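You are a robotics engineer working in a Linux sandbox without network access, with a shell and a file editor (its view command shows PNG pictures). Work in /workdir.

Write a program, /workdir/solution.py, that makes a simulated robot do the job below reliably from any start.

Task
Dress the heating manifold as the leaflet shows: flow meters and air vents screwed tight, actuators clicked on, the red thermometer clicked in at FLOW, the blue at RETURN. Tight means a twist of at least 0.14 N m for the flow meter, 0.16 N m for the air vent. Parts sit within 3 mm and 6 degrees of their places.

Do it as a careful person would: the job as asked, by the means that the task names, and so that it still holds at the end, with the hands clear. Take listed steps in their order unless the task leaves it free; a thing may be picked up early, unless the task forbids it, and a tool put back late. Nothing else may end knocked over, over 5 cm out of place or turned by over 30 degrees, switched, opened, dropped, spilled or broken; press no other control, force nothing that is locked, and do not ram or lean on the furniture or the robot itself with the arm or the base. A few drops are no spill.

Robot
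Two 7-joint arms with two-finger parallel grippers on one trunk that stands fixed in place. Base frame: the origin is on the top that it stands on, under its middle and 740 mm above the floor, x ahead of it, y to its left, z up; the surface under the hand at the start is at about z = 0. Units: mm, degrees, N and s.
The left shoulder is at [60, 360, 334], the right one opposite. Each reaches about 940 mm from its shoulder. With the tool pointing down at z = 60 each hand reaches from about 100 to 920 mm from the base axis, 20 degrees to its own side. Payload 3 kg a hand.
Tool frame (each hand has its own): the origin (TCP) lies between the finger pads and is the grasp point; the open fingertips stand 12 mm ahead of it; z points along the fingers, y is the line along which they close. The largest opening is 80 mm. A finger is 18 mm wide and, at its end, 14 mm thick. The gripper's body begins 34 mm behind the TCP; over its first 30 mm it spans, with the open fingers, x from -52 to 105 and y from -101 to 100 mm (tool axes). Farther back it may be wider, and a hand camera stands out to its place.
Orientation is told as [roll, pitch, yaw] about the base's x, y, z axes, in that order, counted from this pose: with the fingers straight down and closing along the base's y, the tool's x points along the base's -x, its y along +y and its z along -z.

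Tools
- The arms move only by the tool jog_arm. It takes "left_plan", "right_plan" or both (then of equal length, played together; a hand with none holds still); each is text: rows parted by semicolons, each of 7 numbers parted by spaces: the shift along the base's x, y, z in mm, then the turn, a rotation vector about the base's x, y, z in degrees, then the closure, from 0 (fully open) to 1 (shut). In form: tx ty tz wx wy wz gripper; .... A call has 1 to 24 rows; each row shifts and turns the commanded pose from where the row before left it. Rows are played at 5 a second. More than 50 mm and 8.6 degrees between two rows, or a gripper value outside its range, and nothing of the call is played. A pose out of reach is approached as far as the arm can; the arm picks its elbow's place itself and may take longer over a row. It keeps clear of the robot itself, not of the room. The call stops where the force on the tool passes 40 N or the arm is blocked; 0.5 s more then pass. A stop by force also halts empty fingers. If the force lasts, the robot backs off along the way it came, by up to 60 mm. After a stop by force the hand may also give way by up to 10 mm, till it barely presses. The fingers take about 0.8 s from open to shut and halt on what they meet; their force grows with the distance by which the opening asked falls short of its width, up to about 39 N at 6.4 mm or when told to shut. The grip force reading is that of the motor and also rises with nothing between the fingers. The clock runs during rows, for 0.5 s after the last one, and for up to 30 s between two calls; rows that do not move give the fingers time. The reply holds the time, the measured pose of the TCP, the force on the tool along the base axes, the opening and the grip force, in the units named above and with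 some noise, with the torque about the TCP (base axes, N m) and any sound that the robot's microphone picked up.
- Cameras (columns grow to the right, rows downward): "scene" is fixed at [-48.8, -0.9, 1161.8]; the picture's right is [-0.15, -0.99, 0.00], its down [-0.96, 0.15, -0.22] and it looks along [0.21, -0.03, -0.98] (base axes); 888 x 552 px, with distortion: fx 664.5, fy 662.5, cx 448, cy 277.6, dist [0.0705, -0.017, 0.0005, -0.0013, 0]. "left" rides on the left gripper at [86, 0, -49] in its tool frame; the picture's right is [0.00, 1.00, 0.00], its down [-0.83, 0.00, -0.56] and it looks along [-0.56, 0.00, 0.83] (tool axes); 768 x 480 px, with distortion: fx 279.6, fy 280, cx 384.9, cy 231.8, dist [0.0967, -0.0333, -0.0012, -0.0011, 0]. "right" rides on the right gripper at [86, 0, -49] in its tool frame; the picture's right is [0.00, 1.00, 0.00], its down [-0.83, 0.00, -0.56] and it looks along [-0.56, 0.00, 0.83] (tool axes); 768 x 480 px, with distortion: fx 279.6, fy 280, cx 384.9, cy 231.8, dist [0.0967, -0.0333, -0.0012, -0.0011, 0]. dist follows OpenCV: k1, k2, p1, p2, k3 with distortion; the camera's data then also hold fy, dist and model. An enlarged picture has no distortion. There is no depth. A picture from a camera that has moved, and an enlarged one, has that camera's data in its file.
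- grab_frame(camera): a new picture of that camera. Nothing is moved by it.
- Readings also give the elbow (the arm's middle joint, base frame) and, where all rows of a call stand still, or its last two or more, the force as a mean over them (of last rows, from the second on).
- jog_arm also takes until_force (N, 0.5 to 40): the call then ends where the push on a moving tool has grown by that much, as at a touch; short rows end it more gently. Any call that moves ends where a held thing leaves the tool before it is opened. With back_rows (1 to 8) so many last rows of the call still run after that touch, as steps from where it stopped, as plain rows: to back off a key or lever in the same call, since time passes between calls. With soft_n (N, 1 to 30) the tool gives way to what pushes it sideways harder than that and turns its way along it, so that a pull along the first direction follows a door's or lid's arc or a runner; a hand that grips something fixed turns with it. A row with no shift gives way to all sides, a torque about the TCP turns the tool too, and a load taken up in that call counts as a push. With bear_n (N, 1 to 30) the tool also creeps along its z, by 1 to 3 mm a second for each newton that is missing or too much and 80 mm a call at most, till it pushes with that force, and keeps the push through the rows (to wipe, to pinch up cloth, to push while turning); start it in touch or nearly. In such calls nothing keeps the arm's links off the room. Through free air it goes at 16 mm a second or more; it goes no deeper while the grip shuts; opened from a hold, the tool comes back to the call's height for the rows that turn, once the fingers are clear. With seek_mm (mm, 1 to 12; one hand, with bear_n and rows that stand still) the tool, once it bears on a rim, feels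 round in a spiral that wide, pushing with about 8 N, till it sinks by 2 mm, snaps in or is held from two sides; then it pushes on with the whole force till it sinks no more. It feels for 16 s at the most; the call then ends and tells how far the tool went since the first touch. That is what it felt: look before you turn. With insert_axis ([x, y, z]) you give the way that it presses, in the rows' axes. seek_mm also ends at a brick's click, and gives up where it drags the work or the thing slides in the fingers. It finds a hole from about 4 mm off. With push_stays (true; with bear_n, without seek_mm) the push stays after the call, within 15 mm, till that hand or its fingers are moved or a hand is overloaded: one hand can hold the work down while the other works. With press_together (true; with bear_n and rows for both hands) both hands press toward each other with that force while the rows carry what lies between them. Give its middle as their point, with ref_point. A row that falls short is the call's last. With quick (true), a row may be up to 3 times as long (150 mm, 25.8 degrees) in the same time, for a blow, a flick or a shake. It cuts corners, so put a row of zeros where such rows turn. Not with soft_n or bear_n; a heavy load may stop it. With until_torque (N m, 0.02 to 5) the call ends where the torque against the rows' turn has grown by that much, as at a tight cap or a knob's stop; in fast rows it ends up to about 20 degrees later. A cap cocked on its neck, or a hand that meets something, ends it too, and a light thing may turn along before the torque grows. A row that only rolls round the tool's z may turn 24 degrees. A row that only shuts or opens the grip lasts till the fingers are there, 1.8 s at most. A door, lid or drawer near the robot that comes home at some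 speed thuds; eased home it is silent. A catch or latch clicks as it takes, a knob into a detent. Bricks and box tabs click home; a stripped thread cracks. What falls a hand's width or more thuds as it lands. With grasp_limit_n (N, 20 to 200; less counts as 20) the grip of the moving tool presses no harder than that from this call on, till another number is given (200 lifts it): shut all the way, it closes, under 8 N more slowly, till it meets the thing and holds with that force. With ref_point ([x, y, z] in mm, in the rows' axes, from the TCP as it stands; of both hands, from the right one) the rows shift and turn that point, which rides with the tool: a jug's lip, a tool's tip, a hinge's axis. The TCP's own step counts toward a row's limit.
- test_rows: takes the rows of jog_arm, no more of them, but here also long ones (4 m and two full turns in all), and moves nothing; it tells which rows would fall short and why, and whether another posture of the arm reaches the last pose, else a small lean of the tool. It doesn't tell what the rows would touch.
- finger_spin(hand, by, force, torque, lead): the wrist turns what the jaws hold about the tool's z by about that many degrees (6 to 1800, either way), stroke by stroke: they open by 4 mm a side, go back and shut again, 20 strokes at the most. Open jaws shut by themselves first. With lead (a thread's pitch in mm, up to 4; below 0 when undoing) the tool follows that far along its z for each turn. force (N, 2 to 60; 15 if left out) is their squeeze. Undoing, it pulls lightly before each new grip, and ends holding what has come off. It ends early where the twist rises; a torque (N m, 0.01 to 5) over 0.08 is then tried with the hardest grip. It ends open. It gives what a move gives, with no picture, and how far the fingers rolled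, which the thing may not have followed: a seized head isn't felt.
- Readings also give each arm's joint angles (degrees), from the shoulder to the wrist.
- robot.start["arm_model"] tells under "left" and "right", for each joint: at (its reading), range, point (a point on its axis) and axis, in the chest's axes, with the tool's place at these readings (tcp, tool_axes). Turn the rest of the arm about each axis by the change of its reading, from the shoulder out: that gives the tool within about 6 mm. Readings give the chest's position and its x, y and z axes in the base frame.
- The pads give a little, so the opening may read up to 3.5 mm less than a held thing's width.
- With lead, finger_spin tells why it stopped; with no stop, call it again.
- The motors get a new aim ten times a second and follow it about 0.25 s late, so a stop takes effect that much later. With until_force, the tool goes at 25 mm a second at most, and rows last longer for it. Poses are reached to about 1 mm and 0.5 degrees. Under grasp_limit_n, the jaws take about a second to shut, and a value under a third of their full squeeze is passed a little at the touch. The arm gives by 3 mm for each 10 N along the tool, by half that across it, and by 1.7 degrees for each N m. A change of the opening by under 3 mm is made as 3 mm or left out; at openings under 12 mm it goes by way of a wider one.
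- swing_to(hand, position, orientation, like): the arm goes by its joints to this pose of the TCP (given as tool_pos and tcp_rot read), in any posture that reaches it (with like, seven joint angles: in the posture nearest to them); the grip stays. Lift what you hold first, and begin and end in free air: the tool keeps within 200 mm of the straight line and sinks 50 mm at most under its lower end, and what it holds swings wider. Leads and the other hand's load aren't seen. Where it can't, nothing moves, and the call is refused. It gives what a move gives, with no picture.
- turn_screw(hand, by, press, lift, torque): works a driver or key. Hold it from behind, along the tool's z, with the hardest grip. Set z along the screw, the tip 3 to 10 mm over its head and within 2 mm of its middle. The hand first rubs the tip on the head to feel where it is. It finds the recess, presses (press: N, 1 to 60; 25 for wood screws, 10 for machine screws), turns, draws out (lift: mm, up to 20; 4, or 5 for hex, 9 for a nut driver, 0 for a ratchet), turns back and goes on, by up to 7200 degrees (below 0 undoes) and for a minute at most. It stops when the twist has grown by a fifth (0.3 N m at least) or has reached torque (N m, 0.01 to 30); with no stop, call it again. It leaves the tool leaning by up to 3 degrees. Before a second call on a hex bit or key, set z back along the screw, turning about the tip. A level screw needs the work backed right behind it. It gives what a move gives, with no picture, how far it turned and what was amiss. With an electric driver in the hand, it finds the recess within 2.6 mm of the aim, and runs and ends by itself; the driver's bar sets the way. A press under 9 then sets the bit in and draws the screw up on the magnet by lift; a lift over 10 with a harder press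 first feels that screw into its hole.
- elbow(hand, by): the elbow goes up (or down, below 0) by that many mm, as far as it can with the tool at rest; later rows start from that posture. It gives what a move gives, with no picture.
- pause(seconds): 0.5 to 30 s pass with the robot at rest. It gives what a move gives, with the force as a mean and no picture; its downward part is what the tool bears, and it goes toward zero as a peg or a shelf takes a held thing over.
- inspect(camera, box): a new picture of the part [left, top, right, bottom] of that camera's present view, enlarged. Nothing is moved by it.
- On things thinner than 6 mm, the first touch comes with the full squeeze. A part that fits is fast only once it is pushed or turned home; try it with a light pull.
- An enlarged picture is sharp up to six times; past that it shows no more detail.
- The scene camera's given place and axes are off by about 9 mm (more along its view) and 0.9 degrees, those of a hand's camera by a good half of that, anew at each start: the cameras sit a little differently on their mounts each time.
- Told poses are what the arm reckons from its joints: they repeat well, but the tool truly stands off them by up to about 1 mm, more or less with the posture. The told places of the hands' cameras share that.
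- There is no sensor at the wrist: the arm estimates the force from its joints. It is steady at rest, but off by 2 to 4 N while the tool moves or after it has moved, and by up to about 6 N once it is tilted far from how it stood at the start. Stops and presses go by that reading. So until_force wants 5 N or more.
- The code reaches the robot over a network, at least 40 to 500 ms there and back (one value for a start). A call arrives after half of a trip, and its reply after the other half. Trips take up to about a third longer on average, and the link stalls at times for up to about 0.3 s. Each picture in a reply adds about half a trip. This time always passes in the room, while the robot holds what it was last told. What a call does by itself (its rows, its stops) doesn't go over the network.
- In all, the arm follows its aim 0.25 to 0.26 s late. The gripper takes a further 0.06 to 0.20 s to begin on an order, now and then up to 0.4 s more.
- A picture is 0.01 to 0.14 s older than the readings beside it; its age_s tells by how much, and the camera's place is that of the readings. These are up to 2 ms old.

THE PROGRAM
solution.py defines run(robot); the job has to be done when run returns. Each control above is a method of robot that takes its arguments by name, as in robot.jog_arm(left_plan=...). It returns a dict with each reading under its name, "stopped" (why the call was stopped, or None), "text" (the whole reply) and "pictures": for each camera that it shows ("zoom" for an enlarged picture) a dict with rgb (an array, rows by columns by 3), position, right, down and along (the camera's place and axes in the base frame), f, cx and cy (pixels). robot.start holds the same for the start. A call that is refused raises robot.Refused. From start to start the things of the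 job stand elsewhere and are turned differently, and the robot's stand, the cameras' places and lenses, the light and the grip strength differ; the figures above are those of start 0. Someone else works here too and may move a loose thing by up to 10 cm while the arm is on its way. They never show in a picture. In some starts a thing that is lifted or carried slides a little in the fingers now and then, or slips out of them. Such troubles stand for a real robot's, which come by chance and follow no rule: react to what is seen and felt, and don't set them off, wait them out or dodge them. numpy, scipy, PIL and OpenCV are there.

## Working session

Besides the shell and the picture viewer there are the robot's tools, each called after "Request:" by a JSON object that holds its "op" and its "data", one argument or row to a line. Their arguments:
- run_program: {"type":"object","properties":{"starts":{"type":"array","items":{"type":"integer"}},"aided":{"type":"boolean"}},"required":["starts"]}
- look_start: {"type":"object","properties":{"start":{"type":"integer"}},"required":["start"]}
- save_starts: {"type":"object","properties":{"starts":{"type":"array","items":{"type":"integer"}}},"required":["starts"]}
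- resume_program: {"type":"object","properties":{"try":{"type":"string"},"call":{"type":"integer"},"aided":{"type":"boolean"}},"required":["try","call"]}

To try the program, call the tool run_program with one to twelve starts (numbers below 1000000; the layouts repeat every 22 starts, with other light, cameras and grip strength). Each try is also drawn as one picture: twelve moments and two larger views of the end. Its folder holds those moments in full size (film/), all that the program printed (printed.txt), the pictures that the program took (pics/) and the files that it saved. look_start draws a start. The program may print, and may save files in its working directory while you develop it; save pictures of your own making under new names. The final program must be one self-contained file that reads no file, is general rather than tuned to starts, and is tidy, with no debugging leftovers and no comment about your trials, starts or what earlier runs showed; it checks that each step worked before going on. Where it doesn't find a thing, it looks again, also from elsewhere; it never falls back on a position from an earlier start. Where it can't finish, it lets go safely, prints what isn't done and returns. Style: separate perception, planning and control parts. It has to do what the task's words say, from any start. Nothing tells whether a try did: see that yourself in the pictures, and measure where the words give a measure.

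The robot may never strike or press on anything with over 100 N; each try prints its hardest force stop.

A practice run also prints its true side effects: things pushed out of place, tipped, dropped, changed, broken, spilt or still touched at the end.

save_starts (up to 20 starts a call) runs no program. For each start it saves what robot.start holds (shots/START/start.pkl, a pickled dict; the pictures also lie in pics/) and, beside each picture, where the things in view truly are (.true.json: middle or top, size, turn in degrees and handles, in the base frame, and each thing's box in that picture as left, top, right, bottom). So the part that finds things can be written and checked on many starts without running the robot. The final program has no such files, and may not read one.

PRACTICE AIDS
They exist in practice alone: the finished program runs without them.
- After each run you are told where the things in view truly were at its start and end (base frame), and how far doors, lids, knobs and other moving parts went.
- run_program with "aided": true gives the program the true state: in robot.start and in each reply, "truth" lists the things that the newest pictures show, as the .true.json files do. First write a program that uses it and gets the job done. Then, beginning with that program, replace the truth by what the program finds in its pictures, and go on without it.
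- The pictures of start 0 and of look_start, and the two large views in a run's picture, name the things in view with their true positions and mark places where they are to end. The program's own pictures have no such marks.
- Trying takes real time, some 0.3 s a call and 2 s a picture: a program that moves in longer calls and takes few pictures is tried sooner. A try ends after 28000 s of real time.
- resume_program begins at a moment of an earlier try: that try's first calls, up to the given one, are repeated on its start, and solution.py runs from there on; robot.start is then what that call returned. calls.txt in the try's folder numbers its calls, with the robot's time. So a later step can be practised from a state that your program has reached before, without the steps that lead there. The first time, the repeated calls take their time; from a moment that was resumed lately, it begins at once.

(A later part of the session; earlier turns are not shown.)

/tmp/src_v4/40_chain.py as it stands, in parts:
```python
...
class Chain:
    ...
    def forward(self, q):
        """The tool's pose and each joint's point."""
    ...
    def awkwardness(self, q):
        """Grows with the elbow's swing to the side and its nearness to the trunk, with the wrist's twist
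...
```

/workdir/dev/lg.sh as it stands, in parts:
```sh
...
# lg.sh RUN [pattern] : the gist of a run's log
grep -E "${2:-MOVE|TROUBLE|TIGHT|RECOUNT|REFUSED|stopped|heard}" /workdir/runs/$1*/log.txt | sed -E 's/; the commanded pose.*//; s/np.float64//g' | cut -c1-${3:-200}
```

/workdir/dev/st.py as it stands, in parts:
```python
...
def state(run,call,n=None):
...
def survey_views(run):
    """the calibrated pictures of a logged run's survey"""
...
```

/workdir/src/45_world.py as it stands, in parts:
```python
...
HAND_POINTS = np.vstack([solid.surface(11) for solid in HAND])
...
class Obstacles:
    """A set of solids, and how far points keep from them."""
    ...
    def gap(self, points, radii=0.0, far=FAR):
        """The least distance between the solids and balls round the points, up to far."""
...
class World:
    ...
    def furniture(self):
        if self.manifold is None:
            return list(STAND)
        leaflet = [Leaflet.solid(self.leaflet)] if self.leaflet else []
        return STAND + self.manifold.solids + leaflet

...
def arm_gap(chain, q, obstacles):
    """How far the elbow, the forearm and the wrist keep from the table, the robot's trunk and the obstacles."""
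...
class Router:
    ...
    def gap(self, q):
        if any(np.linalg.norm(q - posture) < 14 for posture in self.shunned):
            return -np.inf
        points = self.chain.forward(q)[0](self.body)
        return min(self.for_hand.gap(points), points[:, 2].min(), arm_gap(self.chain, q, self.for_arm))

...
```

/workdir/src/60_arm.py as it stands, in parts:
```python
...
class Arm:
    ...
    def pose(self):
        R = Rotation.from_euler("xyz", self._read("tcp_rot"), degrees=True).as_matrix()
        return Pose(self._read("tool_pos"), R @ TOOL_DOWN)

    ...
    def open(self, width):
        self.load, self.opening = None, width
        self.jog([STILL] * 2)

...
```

```bash
cd /workdir; for r in 044_start55 044_start59 037_start48 035_start27; do echo == $r; grep -B4 -A2 "leant" runs/$r/log.txt | sed -E 's/; the commanded pose.*//' | cut -c1-250|head -40; done
cat > /tmp/a.py <<'E'
exec(open('/workdir/dev/st.py').read())
w,A=state('044_start58',0); ch=w.chains['right']
for q in ([-95.9, 67.4, 81.4, 157.7, -45.1, 104.4, 44.6],[-57.7, 7.8, -2.3, 152.3, 0.4, 90.1, -0.5],[-60.7, -4.2, -9.8, 162.9, 11.0, 80.7, 5.9]):
    q=np.array(q); tool,P=ch.forward(q); print(tool.p,P[3],P[4],P[6],'gap',arm_gap(ch,q,Obstacles(w.furniture())),'hand',Obstacles(w.furniture()).gap(tool(HAND_POINTS)),'awk',ch.awkwardness(q))
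print(ch.points,ch.axes,ch.low,ch.high,ch.zero)
for r in ('044_start58','044_start59','044_start55'):
    w,W=survey_views(r); print(r,w.manifold.pose.p)
E
export OMP_NUM_THREADS=1 OPENBLAS_NUM_THREADS=1; python3 /tmp/a.py
```

```text
== 044_start55
[188]   swing_to r  t=384 [477.5 389.  113.5] F [ 1.7 -0.7  1.6] w 15.1 q7 -47.9 T -0.08 
[189]   swing_to r  t=385 [473.2 397.3 109. ] F [ 0.5 -1.6  0.4] w 15.1 q7 -55.9 T 0.11 
[190]   jog_arm r  t=386 [473.4 397.3 109.2] F [ 0.5 -1.   0.9] w 15.1 q7 -55.7 T 0.02 
[191]   locate_held d=[-0.4 -0.5 -0. ] ang=[0.2 0.  0.5] s=0.90
[192] * jog_arm r  t=388 [474.3 398.5  77.3] F [ 1.3 -1.3  1.3] w 15.1 q7 -56.1 T 0.16 the right forearm leant on something, up to 19 N | stopped in row 3 (right hand): the arm was blocked
[193] * jog_arm r  t=389 [475.7 398.5  76.9] F [ 0.7 -1.4  0.7] w 15.1 q7 -55.1 T 0.23 the right forearm leant on something, up to 24 N | stopped in row 2 (right hand): the arm was blocked (forearm on something outside)
[193] TROUBLE the right arm does not get to its place
[194] * jog_arm r {'until_force': 22} t=392 [475.4 399.  109.5] F [-0.1 -1.3 -0.2] w 15.1 q7 -56.0 T -0.02 
== 044_start59
[581]   swing_to r  t=1300 [427.7 299.3 100.1] F [-3.3 -0.3 -1.8] w 31.2 q7 -38.4 T -0.19 
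[582]   jog_arm r  t=1301 [427.2 299.  100.3] F [-3.4 -0.1 -1.7] w 31.2 q7 -38.4 T -0.46 
[583]   locate_held d=[-1.3 -0.7  1.3] ang=[0.  1.4 0.1] s=0.97
[584]   jog_arm r  t=1302 [427.7 298.2  61.8] F [-2.9  0.8 -0.3] w 31.2 q7 -37.2 T -0.32 
[585] * jog_arm r {'until_force': 12} t=1304 [427.8 298.3  37.4] F [-4.3  0.1 -1.6] w 31.2 q7 -35.7 T -0.33 the right forearm leant on something, up to 7 N
[586] * jog_arm r  t=1306 [427.6 298.4  37.7] F [-3.6  0.4  0. ] w 46.2 q7 -35.5 T -0.44 the right forearm leant on something, up to 11 N
[587] * jog_arm r  t=1307 [427.4 298.1 100.3] F [-2.4  0.  -0.3] w 46.2 q7 -39.6 T -0.29 the right forearm leant on something, up to 7 N
[588]   locate_resting air vent d=[1.  0.7 0. ] ang=0.0 s=1.00
[588] MOVE air vent at RETURN left h37 t0 s0 r0 [431.  300.7  27. ] tilt 0 -> [ 284.4 -179.4   93.5] cost 0.1 0.1 cpu 96
== 037_start48
[719]   swing_to r  t=1564 [ 430.5 -549.9  100. ] F [0.2 4.3 1.8] w 39.8 q7 -11.3 T 0.14 
[720]   jog_arm r  t=1565 [ 430.3 -550.1  100. ] F [0.1 4.2 1.5] w 39.8 q7 -11.3 T 0.12 
[721]   locate_held d=[-1.3 -0.7  0.2] ang=[-0.1  0.8 -0.2] s=0.87
[722]   jog_arm r  t=1567 [ 429.4 -549.4   61. ] F [-1.2  5.6  0.1] w 39.8 q7 -9.9 T 0.39 
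[723] * jog_arm r {'until_force': 12} t=1569 [ 429.5 -549.2   35.8] F [-0.1  4.4  0.1] w 39.8 q7 -9.5 T 0.37 the right forearm leant on something, up to 5 N
[724]   jog_arm r  t=1570 [ 429.4 -549.3   35.8] F [-0.3  4.4  0.6] w 55.0 q7 -9.5 T 0.36 
[725]   jog_arm r  t=1572 [ 429.7 -549.6  100. ] F [-0.6  2.9  2.1] w 55.0 q7 -10.9 T 0.11 
== 035_start27
[1299]   jog_arm r  t=2466 [ 130.  -494.8   75.4] F [-0.7 -2.9 -0.1] w 47.4 q7 -2.6 T -0.14 
[1300] * jog_arm r {'until_force': 14} t=2469 [ 129.9 -494.6   17.9] F [ 0.5 -1.7 -2.4] w 47.4 q7 0.1 T 0.02 
[1301] * jog_arm r {'grasp_limit_n': 200} t=2470 [ 129.9 -494.6   17.9] F [ 0.5 -1.7 -2.6] w 31.5 q7 0.1 T 0.0 
[1302]   jog_arm r  t=2472 [ 130.  -494.8   83.5] F [-0.5 -1.1 -3.3] w 31.5 q7 -3.2 T -0.23 
[1303] * swing_to r  t=2473 [ 165.6 -557.4  136.1] F [-0.4 -4.  -1.4] w 31.5 q7 -8.2 T -0.4 the right wrist leant on something, up to 91 N | hardest press of base, trunk or arm so far: 65 N | stopped (right hand): the force on the tool passed its lim
[1303] TROUBLE the right arm stopped on its way
[1304] * swing_to r  t=2474 [ 165.7 -557.9  165. ] F [-1.5 -0.9 -0.7] w 31.5 q7 -9.2 T -0.3 the right wrist leant on something, up to 25 N | hardest press of base, trunk or arm so far: 65 N | stopped (right hand): the force on the tool passed its lim
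[1304] TROUBLE the right arm stopped on its way
[1305] * swing_to r  t=2477 [ 346.4 -553.   155.2] F [-1.7 -2.9 -1.4] w 31.5 q7 -18.0 T -0.3 hardest press of base, trunk or arm so far: 65 N
--
[1331] * jog_arm r  t=2516 [ 127.3 -493.2   75.2] F [ 1.1 -0.2 -1.1] w 46.8 q7 -2.9 T 0.16 hardest press of base, trunk or arm so far: 65 N
[1332] * jog_arm r {'until_force': 14} t=2519 [ 127.9 -493.2   18.4] F [ 0.2 -2.  -0.2] w 46.8 q7 -0.3 T -0.12 hardest press of base, trunk or arm so far: 65 N
[1333] * jog_arm r {'grasp_limit_n': 200} t=2521 [ 128.  -493.2   18.6] F [ 0.1 -1.9  0.3] w 30.9 q7 -0.3 T -0.11 hardest press of base, trunk or arm so far: 65 N
[1334] * jog_arm r  t=2522 [ 127.6 -493.3   83.6] F [-0.8 -2.6 -0.9] w 30.9 q7 -3.4 T -0.24 hardest press of base, trunk or arm so far: 65 N
[1335] * swing_to r  t=2524 [ 163.9 -558.2  141.5] F [-0.8 -2.8 -1.2] w 30.9 q7 -8.2 T -0.14 the right wrist leant on something, up to 55 N | hardest press of base, trunk or arm so far: 65 N | stopped (right hand): the arm was blocked (hand on someth
[1335] TROUBLE the right arm stopped on its way
[1336] * swing_to r  t=2524 [ 163.4 -557.6  151.7] F [-0.1 -1.6 -1.3] w 30.9 q7 -8.5 T -0.34 the right wrist leant on something, up to 14 N | hardest press of base, trunk or arm so far: 65 N | stopped (right hand): the arm was blocked
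[1336] TROUBLE the right arm stopped on its way
[1337] * swing_to r  t=2527 [ 344.6 -553.7  141.7] F [-0.2 -2.7 -1.3] w 30.9 q7 -17.7 T -0.19 hardest press of base, trunk or arm so far: 65 N
--
[1363] * jog_arm r  t=2568 [ 126.5 -492.8   75.6] F [-1.4 -3.  -1.5] w 46.8 q7 -2.9 T -0.25 hardest press of base, trunk or arm so far: 65 N
[1364] * jog_arm r {'until_force': 14} t=2571 [ 126.2 -493.1   18.8] F [-0.2 -3.1 -2.6] w 46.8 q7 -0.1 T -0.17 hardest press of base, trunk or arm so far: 65 N
[1365] * jog_arm r {'grasp_limit_n': 200} t=2572 [ 126.2 -493.1   18.7] F [-0.5 -3.4 -2.5] w 30.9 q7 -0.1 T -0.15 hardest press of base, trunk or arm so far: 65 N
[1366] * jog_arm r  t=2574 [ 125.9 -492.9   84. ] F [ 0.2 -3.7 -2.4] w 30.9 q7 -3.4 T -0.33 hardest press of base, trunk or arm so far: 65 N
[1367] * swing_to r  t=2575 [ 161.9 -557.7  139.8] F [ 1.8 -5.9  1. ] w 30.9 q7 -8.7 T -0.39 the right wrist leant on something, up to 107 N | hardest press of base, trunk or arm so far: 65 N | stopped (right hand): the arm was blocked
[1367] TROUBLE the right arm stopped on its way
[1368] * swing_to r  t=2576 [ 160.7 -556.7  149.2] F [-0.4 -3.  -1.6] w 30.9 q7 -9.4 T -0.16 the right wrist leant on something, up to 29 N | hardest press of base, trunk or arm so far: 65 N | stopped (right hand): the arm was blocked
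[1368] TROUBLE the right arm stopped on its way
[1369] * swing_to r  t=2578 [ 342.4 -554.5  138.9] F [-0.4 -2.5  1.6] w 30.9 q7 -18.4 T -0.14 the right wrist leant on something, up to 5 N | hardest press of base, trunk or arm so far: 65 N
[1370] * swing_to r  t=2580 [ 518.2 -400.   124.9] F [-1.  -1.4  0.3] w 30.9 q7 -26.8 T -0.04 hardest press of base, trunk or arm so far: 65 N
[1371] * swing_to r  t=2582 [ 576.1 -121.5  108. ] F [-0.5  0.7  1.6] w 30.9 q7 -36.0 T -0.05 hardest press of base, trunk or arm so far: 65 N
--
[1387] * jog_arm r  t=2609 [ 125.5 -492.7   75.6] F [-1.2 -1.8 -0.1] w 46.8 q7 -2.9 T -0.11 hardest press of base, trunk or arm so far: 65 N
[1388] * jog_arm r {'until_force': 14} t=2612 [ 125.4 -492.6   18.3] F [ 1.  -3.5 -0.6] w 46.8 q7 0.5 T -0.26 hardest press of base, trunk or arm so far: 65 N
[1389] * jog_arm r {'grasp_limit_n': 200} t=2613 [ 125.4 -492.5   18.2] F [ 0.9 -3.5 -0.9] w 30.9 q7 0.5 T -0.26 hardest press of base, trunk or arm so far: 65 N
[1390] * jog_arm r  t=2615 [ 125.1 -492.3   83.8] F [-2.  -4.5 -1.4] w 30.9 q7 -3.1 T -0.36 hardest press of base, trunk or arm so far: 65 N
[1391] * swing_to r  t=2616 [ 164.6 -559.5  122.7] F [-0.9 -1.3 -2.1] w 30.9 q7 -8.0 T -0.08 the right wrist leant on something, up to 63 N | hardest press of base, trunk or arm so far: 65 N | stopped (right hand): the force on the tool passed its li
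[1391] TROUBLE the right arm stopped on its way
[1392] * swing_to r  t=2618 [ 347.5 -502.7  220. ] F [-0.7  0.  -0.5] w 30.9 q7 -4.4 T 0.0 the right wrist leant on something, up to 16 N | hardest press of base, trunk or arm so far: 65 N
[1393] * swing_to r  t=2619 [ 435.2 -293.8  382.5] F [-0.7 -0.6  0.3] w 30.9 q7 -0.1 T 0.0 hardest press of base, trunk or arm so far: 65 N
[ 208.11 -353.71  128.7 ] [ 110.72 -663.31  444.12] [ 358.51 -401.04  289.13] [ 291.8  -343.12  182.41] gap -17.98562809120125 hand 48.69515864073958 awk 1.5821666666666667
[ 144.44 -505.19  150.12] [ 123.74 -467.13  635.98] [ 226.44 -648.3   303.05] [ 191.03 -586.93  184.  ] gap -11.557787838222055 hand 19.64549114674395 awk 0.03266666666666666
[ 144.89 -483.91  147.99] [  76.07 -417.48  655.2 ] [ 152.18 -619.6   327.24] [ 154.73 -570.    197.9 ] gap 0.5945645673484137 hand 35.16499761539893 awk 0.14486837121212137
[[  60.  -360.   334.1]
 [  60.  -360.   334.1]
 [  15.7 -372.5  646.8]
 [  92.1 -343.5  658.7]
 [ 429.7 -217.9  502.3]
 [ 429.7 -217.9  502.3]
 [ 512.1 -187.7  395.1]] [[ 0.    0.    1.  ]
 [-0.27  0.96  0.  ]
 [-0.14 -0.04  0.99]
 [-0.35  0.94 -0.01]
 [ 0.76  0.28 -0.58]
 [-0.35  0.94 -0.  ]
 [-0.   -0.   -1.  ]] [-160.  -95. -160.   10. -160.  -29. -205.] [160.  95. 160. 170. 160. 175. 115.] [ 15.73  -8.37   5.03 133.93   0.85  54.54  20.22]
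044_start58 [283.87 -65.23   0.  ]
044_start59 [284.23  35.59   0.  ]
044_start55 [284.21 135.26   0.  ]
```

```bash
cd /workdir; wc -l src/*.py; cat dev/mk.sh; cat src/00_head.py src/10_shapes.py
```

```text
   177 src/00_head.py
   226 src/10_shapes.py
   258 src/20_view.py
   175 src/30_find.py
    81 src/40_chain.py
   221 src/45_world.py
   482 src/50_plan.py
   187 src/60_arm.py
   157 src/70_crew.py
   297 src/75_handling.py
    83 src/80_job.py
  2344 total
#!/bin/bash
# mk.sh tail.py : library parts plus a tail -> solution.py
cd /workdir; cat src/[0-8]*.py "$@" > solution.py; python3 -m py_compile solution.py
"""Dresses a floor heating manifold with two arms, in the order of its leaflet.

Sections: geometry, what the things look like, perception, planning, control, the job.
Lengths are in mm and angles in degrees, in the robot's base frame unless a name says otherwise.
"""
import copy
import itertools
import re
from dataclasses import dataclass, replace
from functools import cache, cached_property

import cv2
import numpy as np
from scipy.optimize import least_squares
from scipy.spatial.transform import Rotation

# ======================================================================================
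# Geometry
# ======================================================================================

EX, EY, UP = np.eye(3)
HANDS = ("left", "right")
TOOL_DOWN = np.diag([-1.0, 1.0, -1.0])


def unit(v):
    v = np.asarray(v, float)
    return v / np.maximum(np.linalg.norm(v, axis=-1, keepdims=True), 1e-12)


def turn(vector):
    """Rotation matrix of a rotation vector."""
    return cv2.Rodrigues(np.radians(np.asarray(vector, float)))[0]


def turns(axis, angles):
    """Rotation matrices about one axis, one for each angle."""
    cross, angles = np.cross(np.eye(3), axis), np.radians(angles)[:, None, None]
    return np.eye(3) + np.sin(angles) * cross + (1 - np.cos(angles)) * (cross @ cross)


def angle_about(axis, a, b):
    """The angle by which a has to turn about an axis to face the way of b."""
    return np.degrees(np.arctan2(np.cross(a, b) @ axis, np.sum(a * b, -1) - (a @ axis) * (b @ axis)))


def turn_vector(matrix):
    return np.degrees(Rotation.from_matrix(matrix).as_rotvec())


def angle_between(a, b):
    return float(np.degrees(np.arccos(np.clip(unit(a) @ unit(b), -1, 1))))


def turn_onto(a, b):
    """The shortest rotation that takes direction a to direction b."""
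    return turn(unit(np.cross(a, b)) * angle_between(a, b))


def direction(heading, tilt=90.0):
    """Unit vector that leans by tilt from the vertical toward heading."""
    h, t = np.radians([heading, tilt])
    return np.array([np.sin(t) * np.cos(h), np.sin(t) * np.sin(h), np.cos(t)])


def heading_of(v):
    return float(np.degrees(np.arctan2(v[1], v[0])))


def ramp(x, low, high):
    """0 at low, 1 at high and linear between them."""
    return np.clip((x - low) / (high - low), 0, 1)


def grid(*axes):
    """All combinations of the given values, one to a row."""
    return np.stack(np.meshgrid(*axes, indexing="ij"), -1).reshape(-1, len(axes)).astype(float)


def span(half, step):
    return np.linspace(-half, half, 2 * int(np.ceil(half / step)) + 1)


class Pose:
    """A rigid placement. The z axis of a part runs from its foot to its top."""

    def __init__(self, p, R=np.eye(3)):
        self.p, self.R = np.array(p, float), np.array(R, float)

    @classmethod
    def along(cls, p, axis):
        side = unit(np.cross(EY if abs(axis[1]) < 0.9 else EX, axis))
        return cls(p, np.column_stack([side, np.cross(axis, side), axis]))

    @property
    def axis(self):
        return self.R[:, 2]

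    def at(self, height):
        return self.p + height * self.axis

    def __call__(self, points):
        return np.asarray(points, float) @ self.R.T + self.p

    def local(self, points):
        return (np.asarray(points, float) - self.p) @ self.R

    def __mul__(self, other):
        return Pose(self(other.p), self.R @ other.R)

    def inverse(self):
        return Pose(-self.p @ self.R, self.R.T)

    def shifted(self, by):
        return Pose(self.p + by, self.R)

    def turned(self, R, about):
        return Pose(about + R @ (self.p - about), R @ self.R)

    def offset_to(self, other):
        """The shift and the rotation vector that lead to another pose."""
        return np.r_[other.p - self.p, turn_vector(other.R @ self.R.T)]

    def is_near(self, other, distance, angle):
        return np.linalg.norm(other.p - self.p) < distance and np.linalg.norm(self.offset_to(other)[3:]) < angle


class Solid:
    """A box, or a cylinder round its z axis, given by its middle and its half sizes."""

    def __init__(self, pose, half, cylinder=False):
        self.pose, self.half, self.cylinder = pose, np.array(half, float), cylinder

    @classmethod
    def box(cls, x, y, z):
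        low, high = np.transpose([x, y, z])
        return cls(Pose((low + high) / 2), (high - low) / 2)

    @classmethod
    def rod(cls, a, b, radius):
        a, b = np.array(a, float), np.array(b, float)
        return cls(Pose.along((a + b) / 2, unit(b - a)), [radius, radius, np.linalg.norm(b - a) / 2], True)

    def moved(self, pose):
        return Solid(pose * self.pose, self.half, self.cylinder)

    def distance(self, points):
        """How far each point lies outside; negative inside."""
        x, y, z = np.abs(self.pose.local(points)).T
        if self.cylinder:
            over = np.array([np.hypot(x, y) - self.half[0], z - self.half[2]])
        else:
            over = np.array([x, y, z]) - self.half[:, None]
        return np.sqrt(np.sum(np.maximum(over, 0) ** 2, 0)) + np.minimum(over.max(0), 0)

    def surface(self, spacing):
        points = grid(*(span(half, spacing) for half in self.half))
        scale = np.abs(points) / self.half
        if self.cylinder:
            points[:, :2] = unit(points[:, :2]) * self.half[0] * scale[:, :2].max(1, keepdims=True)
        return self.pose(points[scale.max(1) > 0.999])

    def first_hit(self, origin, rays):
        """How far along each ray the solid begins; infinite where the ray misses it."""
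        start, rays = self.pose.local(origin), rays @ self.pose.R + 1e-9
        ends = (np.array([-self.half, self.half])[:, None] - start) / rays
        enter, leave = ends.min(0), ends.max(0)
        if self.cylinder:
            flat = np.sum(rays[:, :2] ** 2, 1)
            middle = -(rays[:, :2] @ start[:2]) / flat
            chord = middle ** 2 + (self.half[0] ** 2 - start[:2] @ start[:2]) / flat
            chord = np.sign(chord) * np.sqrt(np.abs(chord))
            enter[:, :2], leave[:, :2] = (middle - chord)[:, None], (middle + chord)[:, None]
        enter, leave = enter.max(1), leave.min(1)
        return np.where((enter < leave) & (leave > 0), enter, np.inf)


# ======================================================================================
# What the things look like
# ======================================================================================

BRASS, RED, BLUE, PALE, PLAIN = range(5)


class Lathe:
    """A solid of revolution. Its outline lists (radius, height, colour of the face that follows),
    from the underside outward, up the wall and inward across the top."""

    CELL = 0.2

    def __init__(self, outline):
        self.rh = np.array([corner[:2] for corner in outline], float)
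        self.colours = np.array([corner[2] for corner in outline])
        self.radius, self.height = self.rh.max(0)
        self.core = np.zeros((int(self.height / self.CELL) + 8, int(self.radius / self.CELL) + 8), np.uint8)
        cv2.fillPoly(self.core, [np.int32(np.round(self.rh / self.CELL + [0, 3]))], 1)
        self.core = cv2.erode(self.core, np.ones((3, 3), np.uint8))
        self.step = np.roll(self.rh, -1, 0) - self.rh
        self.length = np.linalg.norm(self.step, axis=1)
        self.normal = unit(self.step[:, ::-1] * [1, -1])

    def middle(self, pose):
        return pose.at(self.height / 2)

    def _in_sight(self, points, eye):
        """Which points the solid itself does not hide; all in its own frame."""
        reach = np.arange(0.8, np.hypot(self.height, 2 * self.radius), 1.3)
        probe = points[:, None] + unit(eye - points)[:, None] * reach[:, None]
        col = np.clip(np.hypot(probe[..., 0], probe[..., 1]) / self.CELL + 0.5, 0, self.core.shape[1] - 1)
        row = np.clip(probe[..., 2] / self.CELL + 3.5, 0, self.core.shape[0] - 1)
        return ~self.core[row.astype(int), col.astype(int)].any(1)

    @staticmethod
    def _points(r, h, phi):
        return np.stack(np.broadcast_arrays(r * np.cos(phi), r * np.sin(phi), h), -1).reshape(-1, 3)

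    def edges(self, pose, eye, spacing):
        """Points and tangents of the rims and the silhouette that are seen from eye."""
        eye = pose.local(eye)
        toward, away = np.arctan2(eye[1], eye[0]), max(np.hypot(*eye[:2]), 1e-6)
        points, tangents = [], []
        for (r, h), (dr, dh), (nr, nh), length in zip(self.rh, self.step, self.normal, self.length):
            if r > 0:
                count = max(8, int(2 * np.pi * r / spacing))
                phi = toward + 2 * np.pi * np.arange(count) / count
                points.append(self._points(r, h, phi))
                tangents.append(self._points(1.0, 0.0, phi + np.pi / 2))
            grazing = (nr * r - nh * (eye[2] - h)) / (nr * away) if nr > 0.1 else 2
            if abs(grazing) < 1 and r + dr > 0:
                count = max(1, int(length / spacing))
                t = (np.arange(count) + 0.5) / count
                for phi in toward + np.arccos(grazing) * np.array([1, -1]):
                    points.append(self._points(r + t * dr, h + t * dh, phi))
                    tangents.append(self._points(np.full(count, dr / length), dh / length, phi))
        points, tangents = np.vstack(points), np.vstack(tangents)
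        seen = self._in_sight(points, eye)
        return pose(points[seen]), tangents[seen] @ pose.R.T

    def skin(self, pose, eye, spacing):
        """Points on the coloured faces that are seen from eye, their colours and their apparent areas."""
        eye = pose.local(eye)
        points, colours, areas = [], [], []
        for (r, h), (dr, dh), (nr, nh), length, colour in zip(self.rh, self.step, self.normal, self.length,
                                                              self.colours):
            if colour == PLAIN or r + dr / 2 <= 0:
                continue
            rows, count = max(1, int(length / spacing)), max(8, int(2 * np.pi * (r + dr / 2) / spacing))
            t, phi = grid((np.arange(rows) + 0.5) / rows, 2 * np.pi * np.arange(count) / count).T
            face = self._points(r + t * dr, h + t * dh, phi)
            facing = np.sum(self._points(nr, nh, phi) * unit(eye - face), 1)
            front = facing > 0.25
            points.append(face[front])
            colours.append(np.full(front.sum(), colour))
            areas.append((facing * length / rows * 2 * np.pi * (r + t * dr) / count)[front])
        points = np.vstack(points)
        seen = self._in_sight(points, eye)
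        return pose(points[seen]), np.concatenate(colours)[seen], np.concatenate(areas)[seen]


class Kind(Lathe):
    """One sort of part. Besides standing on its foot it may rest with its axis at the given tilts, the likeliest first.
    It is searched for by its mark: a colour and the height at which there is most of it."""

    def __init__(self, name, count, outline, hull, mark, tilts):
        super().__init__(outline)
        self.name, self.count, self.mark, self.tilts = name, count, mark, tilts
        self.solids = [Solid.rod(low * UP, high * UP, radius) for radius, low, high in hull]

    def resting(self, place, heading=0.0, tilt=0.0):
        """The pose with the middle of the part over a place, and its lowest point at the level of that place."""
        axis = direction(heading, tilt)
        foot = np.array(place, float) - axis * self.height / 2
        foot[2] = place[2] + np.max(self.rh @ [np.hypot(*axis[:2]), -axis[2]])
        return Pose.along(foot, axis)

    def settled(self, tilt):
        """The tilt at which the part comes to rest when it is let go at a tilt."""
        return min((0.0, *self.tilts), key=lambda rest: abs(rest - tilt))


def thermometer(name, colour):
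    return Kind(name, 1, [(0, 0, PLAIN), (4, 0, PALE), (4, 18, colour), (20, 18, colour), (20, 30.5, colour),
                          (18.5, 32, colour), (16.5, 32, PALE), (0, 32, PLAIN)],
                hull=[(4, 0, 18), (20, 18, 32)], mark=(colour, 28), tilts=(48.4, 90.0, 180.0))


METER = Kind("flow meter", 4, [(0, 12, PLAIN), (8.5, 12, PLAIN), (8.5, 0, BRASS), (12, 0, BRASS), (12, 20, BRASS),
                               (10, 22, BRASS), (8, 22, PALE), (8, 34.7, PLAIN), (8, 38, PALE), (8, 54, PALE),
                               (6, 56, PALE), (0, 56, PLAIN)],
             hull=[(12, 0, 22), (8, 22, 56)], mark=(BRASS, 11), tilts=(96.7,))
VENT = Kind("air vent", 2, [(0, 12, PLAIN), (9, 12, PLAIN), (9, 0, BRASS), (13.5, 0, BRASS), (13.5, 14, BRASS),
                            (16, 16.3, BRASS), (16, 42, BRASS), (13, 46, BRASS), (5, 46, PLAIN), (5, 54, PLAIN),
                            (0, 54, PLAIN)],
            hull=[(16, 0, 46), (5, 46, 54)], mark=(BRASS, 24), tilts=(90.0,))
COLLAR = Kind("locking collar", 4, [(12.6, 0, PLAIN), (17, 0, RED), (17, 16, RED), (13.8, 16, RED), (12.6, 14.8, RED)],
              hull=[(17, 0, 16)], mark=(RED, 12), tilts=(90.0,))
RING = Kind("adapter ring", 4, [(12.4, 0, PLAIN), (16.5, 0, PALE), (16.5, 11, PALE), (13.4, 11, PALE),
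                                (12.4, 10, PALE)],
            hull=[(16.5, 0, 11)], mark=(PALE, 8), tilts=(90.0,))
ACTUATOR = Kind("actuator", 4, [(0, 19, PLAIN), (17, 19, PLAIN), (17, 1.5, PLAIN), (18.5, 0, PALE), (20.5, 0, PALE),
                                (20.5, 46, PALE), (18, 50, PALE), (10.3, 50, BLUE), (10.3, 53, BLUE), (0, 53, PLAIN)],
                hull=[(20.5, 0, 50), (10, 50, 53)], mark=(PALE, 25), tilts=(90.0, 180.0))
DIALS = RED_DIAL, BLUE_DIAL = thermometer("red thermometer", RED), thermometer("blue thermometer", BLUE)
KINDS = (METER, VENT, COLLAR, RED_DIAL, BLUE_DIAL, RING, ACTUATOR)


def stud(radius, height, chamfer):
    return Lathe([(0, 0, PLAIN), (radius, 0, BRASS), (radius, height - chamfer, BRASS),
                  (radius - chamfer, height, BRASS), (0, height, PLAIN)])


class Manifold:
    """The manifold and what stands with it, in a frame on the table under the first RETURN valve."""

    BAR, FLOW, RETURN = 66.5, 90.0, 0.0
    BOARD, RACK = Solid.box((-41, 131), (-255, 110), (-50, 10)), Solid.box((164, 194), (-42, 62), (-50, 24))
    CIRCUITS, VENT_END, WELL_END = (0.0, -50.0, -100.0, -150.0), -215.0, 69.0
    METER_STUD, VENT_STUD, VALVE = stud(7.75, 10.4, 1), stud(8.5, 10.4, 1), stud(12, 12.5, 1.5)
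    WELL = Lathe([(4.4, 0, PLAIN), (9, 0, BRASS), (9, 19.6, BRASS), (5.85, 19.6, PLAIN), (4.4, 18.2, PLAIN)])
    MIDDLE = np.array([45.0, -70.0, BAR])

    def __init__(self, pose):
        self.pose = pose

    def on_bar(self, bar, y, height=0.0):
        return self.pose * Pose([bar, y, self.BAR + height])

    @property
    def fittings(self):
        """The turned brass fittings on the bars, each with its pose."""
        rows = [(self.METER_STUD, self.FLOW, y) for y in self.CIRCUITS]
        rows += [(self.VALVE, self.RETURN, y) for y in self.CIRCUITS]
        for bar in (self.FLOW, self.RETURN):
            rows += [(self.VENT_STUD, bar, self.VENT_END), (self.WELL, bar, self.WELL_END)]
        return [(shape, self.on_bar(bar, y)) for shape, bar, y in rows]

    @cached_property
    def bars(self):
        """The bars and their ball valves, with the room under them."""
        return [solid.moved(self.pose) for bar in (self.FLOW, self.RETURN)
                for solid in (Solid.box((bar - 16, bar + 16), (-233, 101), (10, self.BAR)),
                              Solid.box((bar - 19, bar + 19), (40, 101), (10, self.BAR - 2)))]

    @cached_property
    def solids(self):
        """Bars, brackets, board, the thermometers' rack and the two walls of the corner."""
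        brackets = [Solid.box((-24, 114), (y - 8, y + 8), (10, 34)) for y in (32, -182)]
        walls = [Solid.box((435, 900), (-900, 1500), (-50, 2000)), Solid.box((-900, 900), (-1200, -660), (-50, 2000))]
        return self.bars + [solid.moved(self.pose) for solid in (*brackets, self.BOARD, self.RACK, *walls)]

    def ground(self, point):
        """The place under a point where a part would rest: on the board, in a hole of the rack or on the table."""
        local = self.pose.local([[*point[:2], 0]])
        level = 10.0 if self.BOARD.distance(local)[0] < 0 else 6.0 if self.RACK.distance(local)[0] < 0 else 0.0
        return np.array([*point[:2], level])

    def on_table(self, points):
        """Which points lie over the table between the robot's stand and the walls."""
        x, y, _ = np.moveaxis(self.pose.local(points), -1, 0)
        return (points[..., 0] > -20) & (x < 425) & (y > -655) & (y < 640)


class Leaflet:
    """The sloping sheet, in a frame at the middle of its foot with z up the slope."""

    width, height = 430.0, 308.0
    USUAL = Pose([234, -44, 0], turn(30 * EY))

    @classmethod
    def solid(cls, pose, wider=0.0):
        half = cls.width / 2 + wider
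        return Solid.box((0, 150), (-half, half), (-90, cls.height + 4)).moved(pose)

    @classmethod
    def edges(cls, pose, eye, spacing):
        foot, side = span(cls.width / 2, 4 * spacing), np.arange(0, cls.height / 2, 4 * spacing)
        points = np.vstack([grid([0], foot, [0]), grid([0], [-cls.width / 2, cls.width / 2], side)])
        return pose(points), np.repeat([EY, UP], [len(foot), 2 * len(side)], 0) @ pose.R.T


# The gripper in its tool frame, and the robot's own stand in the base frame.
HAND_CAMERA = Pose([86, 0, -49], np.column_stack([EY, unit([-0.827, 0, -0.562]), unit([-0.562, 0, 0.827])]))
HAND = [Solid.box((-21, 21), (-101, 101), (-108, -34)), Solid.box((-52, -21), (-23, 23), (-82, -45)),
        Solid.box((-13, 13), (-13, 13), (-25, 2)).moved(HAND_CAMERA),
        Solid.box((21, 87), (-13, 13), (-108, -64)), Solid.rod([0, 0, -108], [0, 0, -210], 50)]
STAND = [Solid.rod([0, 0, -50], [0, 0, 60], 48), Solid.box((-60, 65), (-24, 24), (60, 130)),
         Solid.rod([0, 0, 130], [0, 0, 1300], 30),
         *(solid.moved(Pose([60, y, 0])) for y in (360, -360)
           for solid in (Solid.box((-155, 28), (-95, 95), (-50, 20)), Solid.box((-155, 0), (-75, 75), (0, 130)),
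                         Solid.rod(-50 * UP, 70 * UP, 74), Solid.rod(70 * UP, 400 * UP, 64)))]
# The room into which the robot does not let an elbow go, and that round the arms' bases which it bars to a hand.
TRUNK = Solid.rod(200 * UP, 1300 * UP, 76)
KEEP_OUT = [Solid.rod([60, y, -50], [60, y, top], radius) for y in (360, -360) for top, radius in ((95, 101), (440, 95))]


def fingers(opening):
    half = opening / 2
    return [Solid.box((-x, x), sorted((side * half, side * (half + thick))), z)
            for side in (1, -1)
            for x, thick, z in ((9, 15, (-6, 12)), (10, 18, (-14, -6)), (10, 22, (-23, -14)), (11, 27, (-34, -23)))]
```

```bash
cd /workdir; cat src/40_chain.py src/45_world.py
```

```text
# ======================================================================================
# Planning
# ======================================================================================


class Chain:
    """Kinematics of one arm. The first three axes meet in the shoulder, the fifth and sixth in the wrist."""

    MARGIN = 4.0
    EASE = np.array([20, 20, 20, 8, 20, 15, 20])

    def __init__(self, model, chest):
        self.zero = np.array(model["at"], float)
        self.low, self.high = np.array(model["range"], float).T + [[self.MARGIN], [-self.MARGIN]]
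        self.points = chest(model["point"])
        self.axes = unit(np.array(model["axis"]) @ chest.R.T)
        self.tool = chest * Pose(model["tcp"], Rotation.from_matrix(np.transpose(model["tool_axes"])).as_matrix())
        self.shoulder = self.points[0]
        self.neutral = np.array([10.0, -25.0, 0.0, 135.0, 0.0, 80.0, 0.0])

    def forward(self, q):
        """The tool's pose and each joint's point."""
        R, shift, points = np.eye(3), np.zeros(3), np.empty((7, 3))
        for i, change in enumerate(q - self.zero):
            points[i] = R @ self.points[i] + shift
            R = R @ turn(self.axes[i] * change)
            shift = points[i] - R @ self.points[i]
        return Pose(shift, R) * self.tool, points

    def _pair(self, i, a, b, branch):
        """Turns of joints i and i + 1 that together take a to b."""
        u, v = self.axes[i], self.axes[i + 1]
        rest = np.sum(a * a, -1) - (b @ u) ** 2 - (a @ v) ** 2
        between = np.outer(b @ u, u) + np.outer(a @ v, v) + np.outer(branch * np.sqrt(rest), np.cross(u, v))
        return angle_about(u, between, b), angle_about(v, a, between)

    def _postures(self, target, rolls):
        """All postures that reach a pose of the tool with the last joint at one of the given angles."""
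        shoulder, elbow, wrist, flange = self.points[[0, 3, 4, 6]]
        roll, hand_branch, arm_branch = grid(rolls, [1, -1], [1, -1]).T
        change = np.zeros((7, len(roll)))
        change[6] = roll - self.zero[6]
        motion = target * self.tool.inverse()
        R = motion.R @ turns(self.axes[6], -change[6])
        upper, lower, reach = shoulder - elbow, wrist - elbow, shoulder - motion(flange) - R @ (wrist - flange)
        with np.errstate(invalid="ignore"):
            cosine = (upper @ upper + lower @ lower - np.sum(reach * reach, 1)) / 2
            opening = np.degrees(np.arccos(cosine / np.linalg.norm(upper) / np.linalg.norm(lower)))
            change[3] = angle_about(self.axes[3], lower, upper) - opening
            unbend = turns(self.axes[3], -change[3])
            change[4:6] = self._pair(4, np.einsum("nij,ni->nj", R, reach), unbend @ upper - lower, hand_branch)
            R = R @ turns(self.axes[5], -change[5]) @ turns(self.axes[4], -change[4]) @ unbend
            change[0:2] = self._pair(0, np.tile(self.axes[2], (len(R), 1)), R @ self.axes[2], arm_branch)
            twist = turns(self.axes[1], -change[1]) @ turns(self.axes[0], -change[0]) @ R
            change[2] = angle_about(self.axes[2], self.axes[1], twist @ self.axes[1])
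            middle = (self.low + self.high) / 2
            q = (self.zero + change.T - middle + 180) % 360 - 180 + middle
            return q[np.all((q >= self.low) & (q <= self.high), 1)]

    def awkwardness(self, q):
        """Grows with the elbow's swing to the side and its nearness to the trunk, with the wrist's twist
        and with the nearness of a joint's limit."""
        first, second, third = map(turns, self.axes[:3], np.atleast_2d(q - self.zero).T)
        elbow = self.shoulder + first @ second @ third @ (self.points[3] - self.shoulder)
        crowded = ramp(TRUNK.distance(elbow), 110, 50).reshape(q.shape[:-1])
        tight = ramp(np.minimum(q - self.low, self.high - q), self.EASE, 0)
        swing = np.abs(q[..., 2]) * ramp(np.abs(q[..., 1]), -1, 10)
        return swing / 60 + 2 * crowded + np.abs(q[..., 4]) / 200 + np.sum(tight ** 2, -1)

    def solve(self, target, near=None):
        """The easiest posture for a pose of the tool, or the one nearest to a given posture; None if out of reach."""
        rolls = np.arange(self.low[6], self.high[6], 3) if near is None else near[6] + span(45, 3)
        for _ in range(2):
            found = self._postures(target, rolls)
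            if not len(found):
                return None
            q = found[np.argmin(self.awkwardness(found) if near is None else np.sum((found - near) ** 2, 1))]
            rolls = q[6] + span(3, 0.125)
        return q


@dataclass(eq=False)
class Part:
    """A part lies loose, is perched on its seat without being home, or is seated. A jammed one would not screw down."""

    kind: Kind
    pose: Pose
    seated: bool = False
    perched: bool = False
    jammed: bool = False

    @property
    def solids(self):
        return [solid.moved(self.pose) for solid in self.kind.solids]

    @property
    def middle(self):
        return self.kind.middle(self.pose)


HAND_POINTS = np.vstack([solid.surface(11) for solid in HAND])


@cache
def finger_points(opening):
    return np.vstack([solid.surface(7) for solid in fingers(opening)])


def hand_points(opening):
    return np.vstack([HAND_POINTS, finger_points(opening)])


def load_points(kind, pose):
    return pose(np.vstack([solid.surface(7) for solid in kind.solids]))


class Obstacles:
    """A set of solids, and how far points keep from them."""

    FAR = 60.0

    def __init__(self, solids):
        self.solids = solids
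        self.p, self.R = (np.array([getattr(solid.pose, name) for solid in solids]) for name in "pR")
        self.half = np.array([solid.half for solid in solids])

    def gap(self, points, radii=0.0, far=FAR):
        """The least distance between the solids and balls round the points, up to far."""
        low, high = points.min(0), points.max(0)
        middle = np.einsum("ij,ijk->ik", (low + high) / 2 - self.p, self.R)
        outside = np.abs(middle) - self.half - (high - low) / 2 @ np.abs(self.R)
        bounds, least = np.linalg.norm(np.maximum(outside, 0), axis=1) - np.max(radii), far
        for i in np.argsort(bounds):
            if bounds[i] >= least or least < 0:
                break
            least = min(least, np.min(self.solids[i].distance(points) - radii))
        return least


class World:
    """Everything that is known to be on the table, and where the arms are."""

    def __init__(self, chains):
        self.chains, self.joints = chains, {}
        self.manifold, self.leaflet, self.parts = None, None, []
        self.surveyed = False
        self.barred = {side: [] for side in HANDS}

    def furniture(self):
        if self.manifold is None:
            return list(STAND)
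        leaflet = [Leaflet.solid(self.leaflet)] if self.leaflet else []
        return STAND + self.manifold.solids + leaflet

    def unknown(self):
        """Room that has to stay free until it has been looked at."""
        if self.surveyed:
            return []
        low = Solid.box((-200, 900), (-900, 900), (-50, 90))
        if self.manifold is None:
            return [low, Solid.box((590, 900), (-900, 900), (0, 280)), Solid.box((-200, 900), (-900, -520), (0, 2000))]
        return [low, Leaflet.solid((self.manifold.pose * Leaflet.USUAL).shifted(-20 * EX), wider=150)]

    def parked(self, side):
        """A folded posture high above the arm's own base, with the hand's flat side toward the wall."""
        return np.array([-5.0 if side == "left" else 5.0, -45.0, 0.0, 100.0, 0.0, 55.0, -90.0])

    def arm_solids(self, side, parked=False):
        joints = self.parked(side) if parked else self.joints[side]
        tool, points = self.chains[side].forward(joints)
        links = [Solid.rod(a - 50 * unit(b - a), b + 50 * unit(b - a), radius)
                 for a, b, radius in ((points[0], points[3], 90), (points[3], points[4], 80))]
        pivot = 130 * direction(joints[0] + 90)
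        return links + [Solid.rod(points[0] - pivot, points[0] + pivot, 65), Solid.rod(tool.at(12), tool.at(-270), 115)]

    def things(self, but=()):
        """The solids of all that stands on the table."""
        fittings = self.manifold.fittings if self.manifold else []
        return (self.furniture() + [Solid.rod(pose.p, pose.at(shape.height), shape.radius) for shape, pose in fittings]
                + [solid for part in self.parts if part not in but for solid in part.solids])

    def obstacles(self, side):
        """What one arm has to keep clear of."""
        return self.things() + self.unknown() + self.arm_solids(other(side))

    def loose(self, kind):
        return [part for part in self.parts if part.kind is kind and not part.seated]

    def missing(self):
        """The kinds of which not all parts have been found."""
        return [kind for kind in KINDS if sum(part.kind is kind for part in self.parts) < kind.count]


def other(side):
    return HANDS[1 - HANDS.index(side)]


def arm_gap(chain, q, obstacles):
    """How far the elbow, the forearm and the wrist keep from the table, the robot's trunk and the obstacles."""
    tool, points = chain.forward(q)
    elbow, wrist = points[3], points[4]
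    balls = np.vstack([np.linspace(elbow, wrist, 7), tool.at(-210), tool([40, -40, -135]), tool([40, 40, -135])])
    radii = np.array([80, 80, 75, 70, 70, 70, 65, 60, 35, 35])
    return min(obstacles.gap(balls, radii), np.min(balls[:, 2] - radii), np.min(TRUNK.distance(balls[:3]) - radii[:3]))


class Router:
    """Finds ways for one arm through free air, as postures that are joined by straight lines in joint space."""

    GAP = 15.0

    def __init__(self, world, side, body, shunned=()):
        self.chain, self.body, self.shunned = world.chains[side], body, shunned
        self.for_arm, self.for_hand = Obstacles(world.obstacles(side)), Obstacles(world.obstacles(side) + KEEP_OUT)

    def gap(self, q):
        if any(np.linalg.norm(q - posture) < 14 for posture in self.shunned):
            return -np.inf
        points = self.chain.forward(q)[0](self.body)
        return min(self.for_hand.gap(points), points[:, 2].min(), arm_gap(self.chain, q, self.for_arm))

    def _leg(self, a, b):
        """Postures along a straight leg, closer together where it passes near something; None if it is blocked."""
        count = int(np.abs(b - a).max() / 4) + 2
        line = np.linspace(a, b, count)
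        ends = [min(self.GAP, self.gap(q)) - 2 for q in (a, b)]
        stops, last, least = [], a, np.inf
        for i, q in enumerate(line[1:], 1):
            gap = self.gap(q)
            if gap < min(self.GAP, ends[0] + 2 * i, ends[1] + 2 * (count - 1 - i)):
                return None
            least = min(least, gap)
            if i == count - 1 or np.abs(q - last)[:6].max() > (60 if least >= Obstacles.FAR else 25):
                stops.append(q)
                last, least = q, np.inf
        return stops

    def _raised(self, q, height):
        """A posture like q with the tool at a height, and drawn in toward the arm's easy reach."""
        tool, shoulder = self.chain.forward(q)[0], self.chain.shoulder
        out = (tool.p - shoulder) * [1, 1, 0]
        reach = np.linalg.norm(out)
        pull = unit(out) * (np.clip(reach, 400, 480) - reach) * ramp(height, 200, 320)
        return self.chain.solve(tool.shifted(pull + max(0.0, height - tool.p[2]) * UP), q)

    def _simple_ways(self, start, goal):
        ways = [[]]
        for height in (200, 280, 380):
            first, last = self._raised(start, height), self._raised(goal, height)
            ways += [[first], [last], [first, last]]
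        ways += [[*way[:1], self.chain.neutral, *way[1:]] for way in ways[::3]]
        return (way for way in ways if all(q is not None and self.gap(q) >= self.GAP for q in way))

    def _explored_ways(self, start, goal):
        """Grows a tree of free legs from either end until the two meet."""
        random, trees = np.random.default_rng(0), ([[start]], [[goal]])
        for i in range(600):
            own, far = trees[i % 2], trees[1 - i % 2]
            aim = random.choice([start, goal, self.chain.neutral]) + random.normal(0, [35, 25, 20, 25, 50, 35, 50])
            path = min(own, key=lambda path: np.linalg.norm(path[-1] - aim))
            q = np.clip(path[-1] + 40 * unit(aim - path[-1]), self.chain.low, self.chain.high)
            if self.gap(q) > self.GAP and self._leg(path[-1], q):
                own.append([*path, q])
                meeting = min(far, key=lambda path: np.linalg.norm(path[-1] - q))
                if self._leg(q, meeting[-1]):
                    way = [*path[1:], q, *meeting[:0:-1]]
                    yield way[::-1] if i % 2 else way

    def route(self, start, goal):
        for way in itertools.chain(self._simple_ways(start, goal), self._explored_ways(start, goal)):
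            stops = []
            for a, b in itertools.pairwise([start, *way, goal]):
                leg = self._leg(a, b)
                if leg is None:
                    break
                stops += leg
            else:
                return stops
        return None


def camera_over(target, distance, heading, lean):
    """The tool's pose with which its camera looks at a point, leaning from straight down toward a heading."""
    R = turn(heading * UP) @ turn((angle_between(HAND_CAMERA.axis, UP) - lean) * EY) @ TOOL_DOWN
    return Pose(target - R @ HAND_CAMERA.at(distance), R)


def vantages(world, side, target, distance, heading, lean, body):
    """Postures from which a hand camera sees a point, the nearest to the wanted view first."""
    router, found = Router(world, side, body), []
    for swing, tip, back in grid([0, 30, -30, 60, -60, 90, -90], [0, 12, 25], [1, 1.25]):
        tool = camera_over(target, distance * back, heading + swing, lean + tip)
        found.append((abs(swing) / 60 + tip / 20 + (back - 1) * 3, tool))
    for _, tool in sorted(found, key=lambda entry: entry[0]):
        q = router.chain.solve(tool)
        if q is None or router.chain.awkwardness(q) > 1 or router.gap(q) < 35:
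            continue
        if min(solid.first_hit(tool(HAND_CAMERA.p), (target - tool(HAND_CAMERA.p))[None])[0]
               for solid in world.furniture()) > 0.9:
            yield q
```

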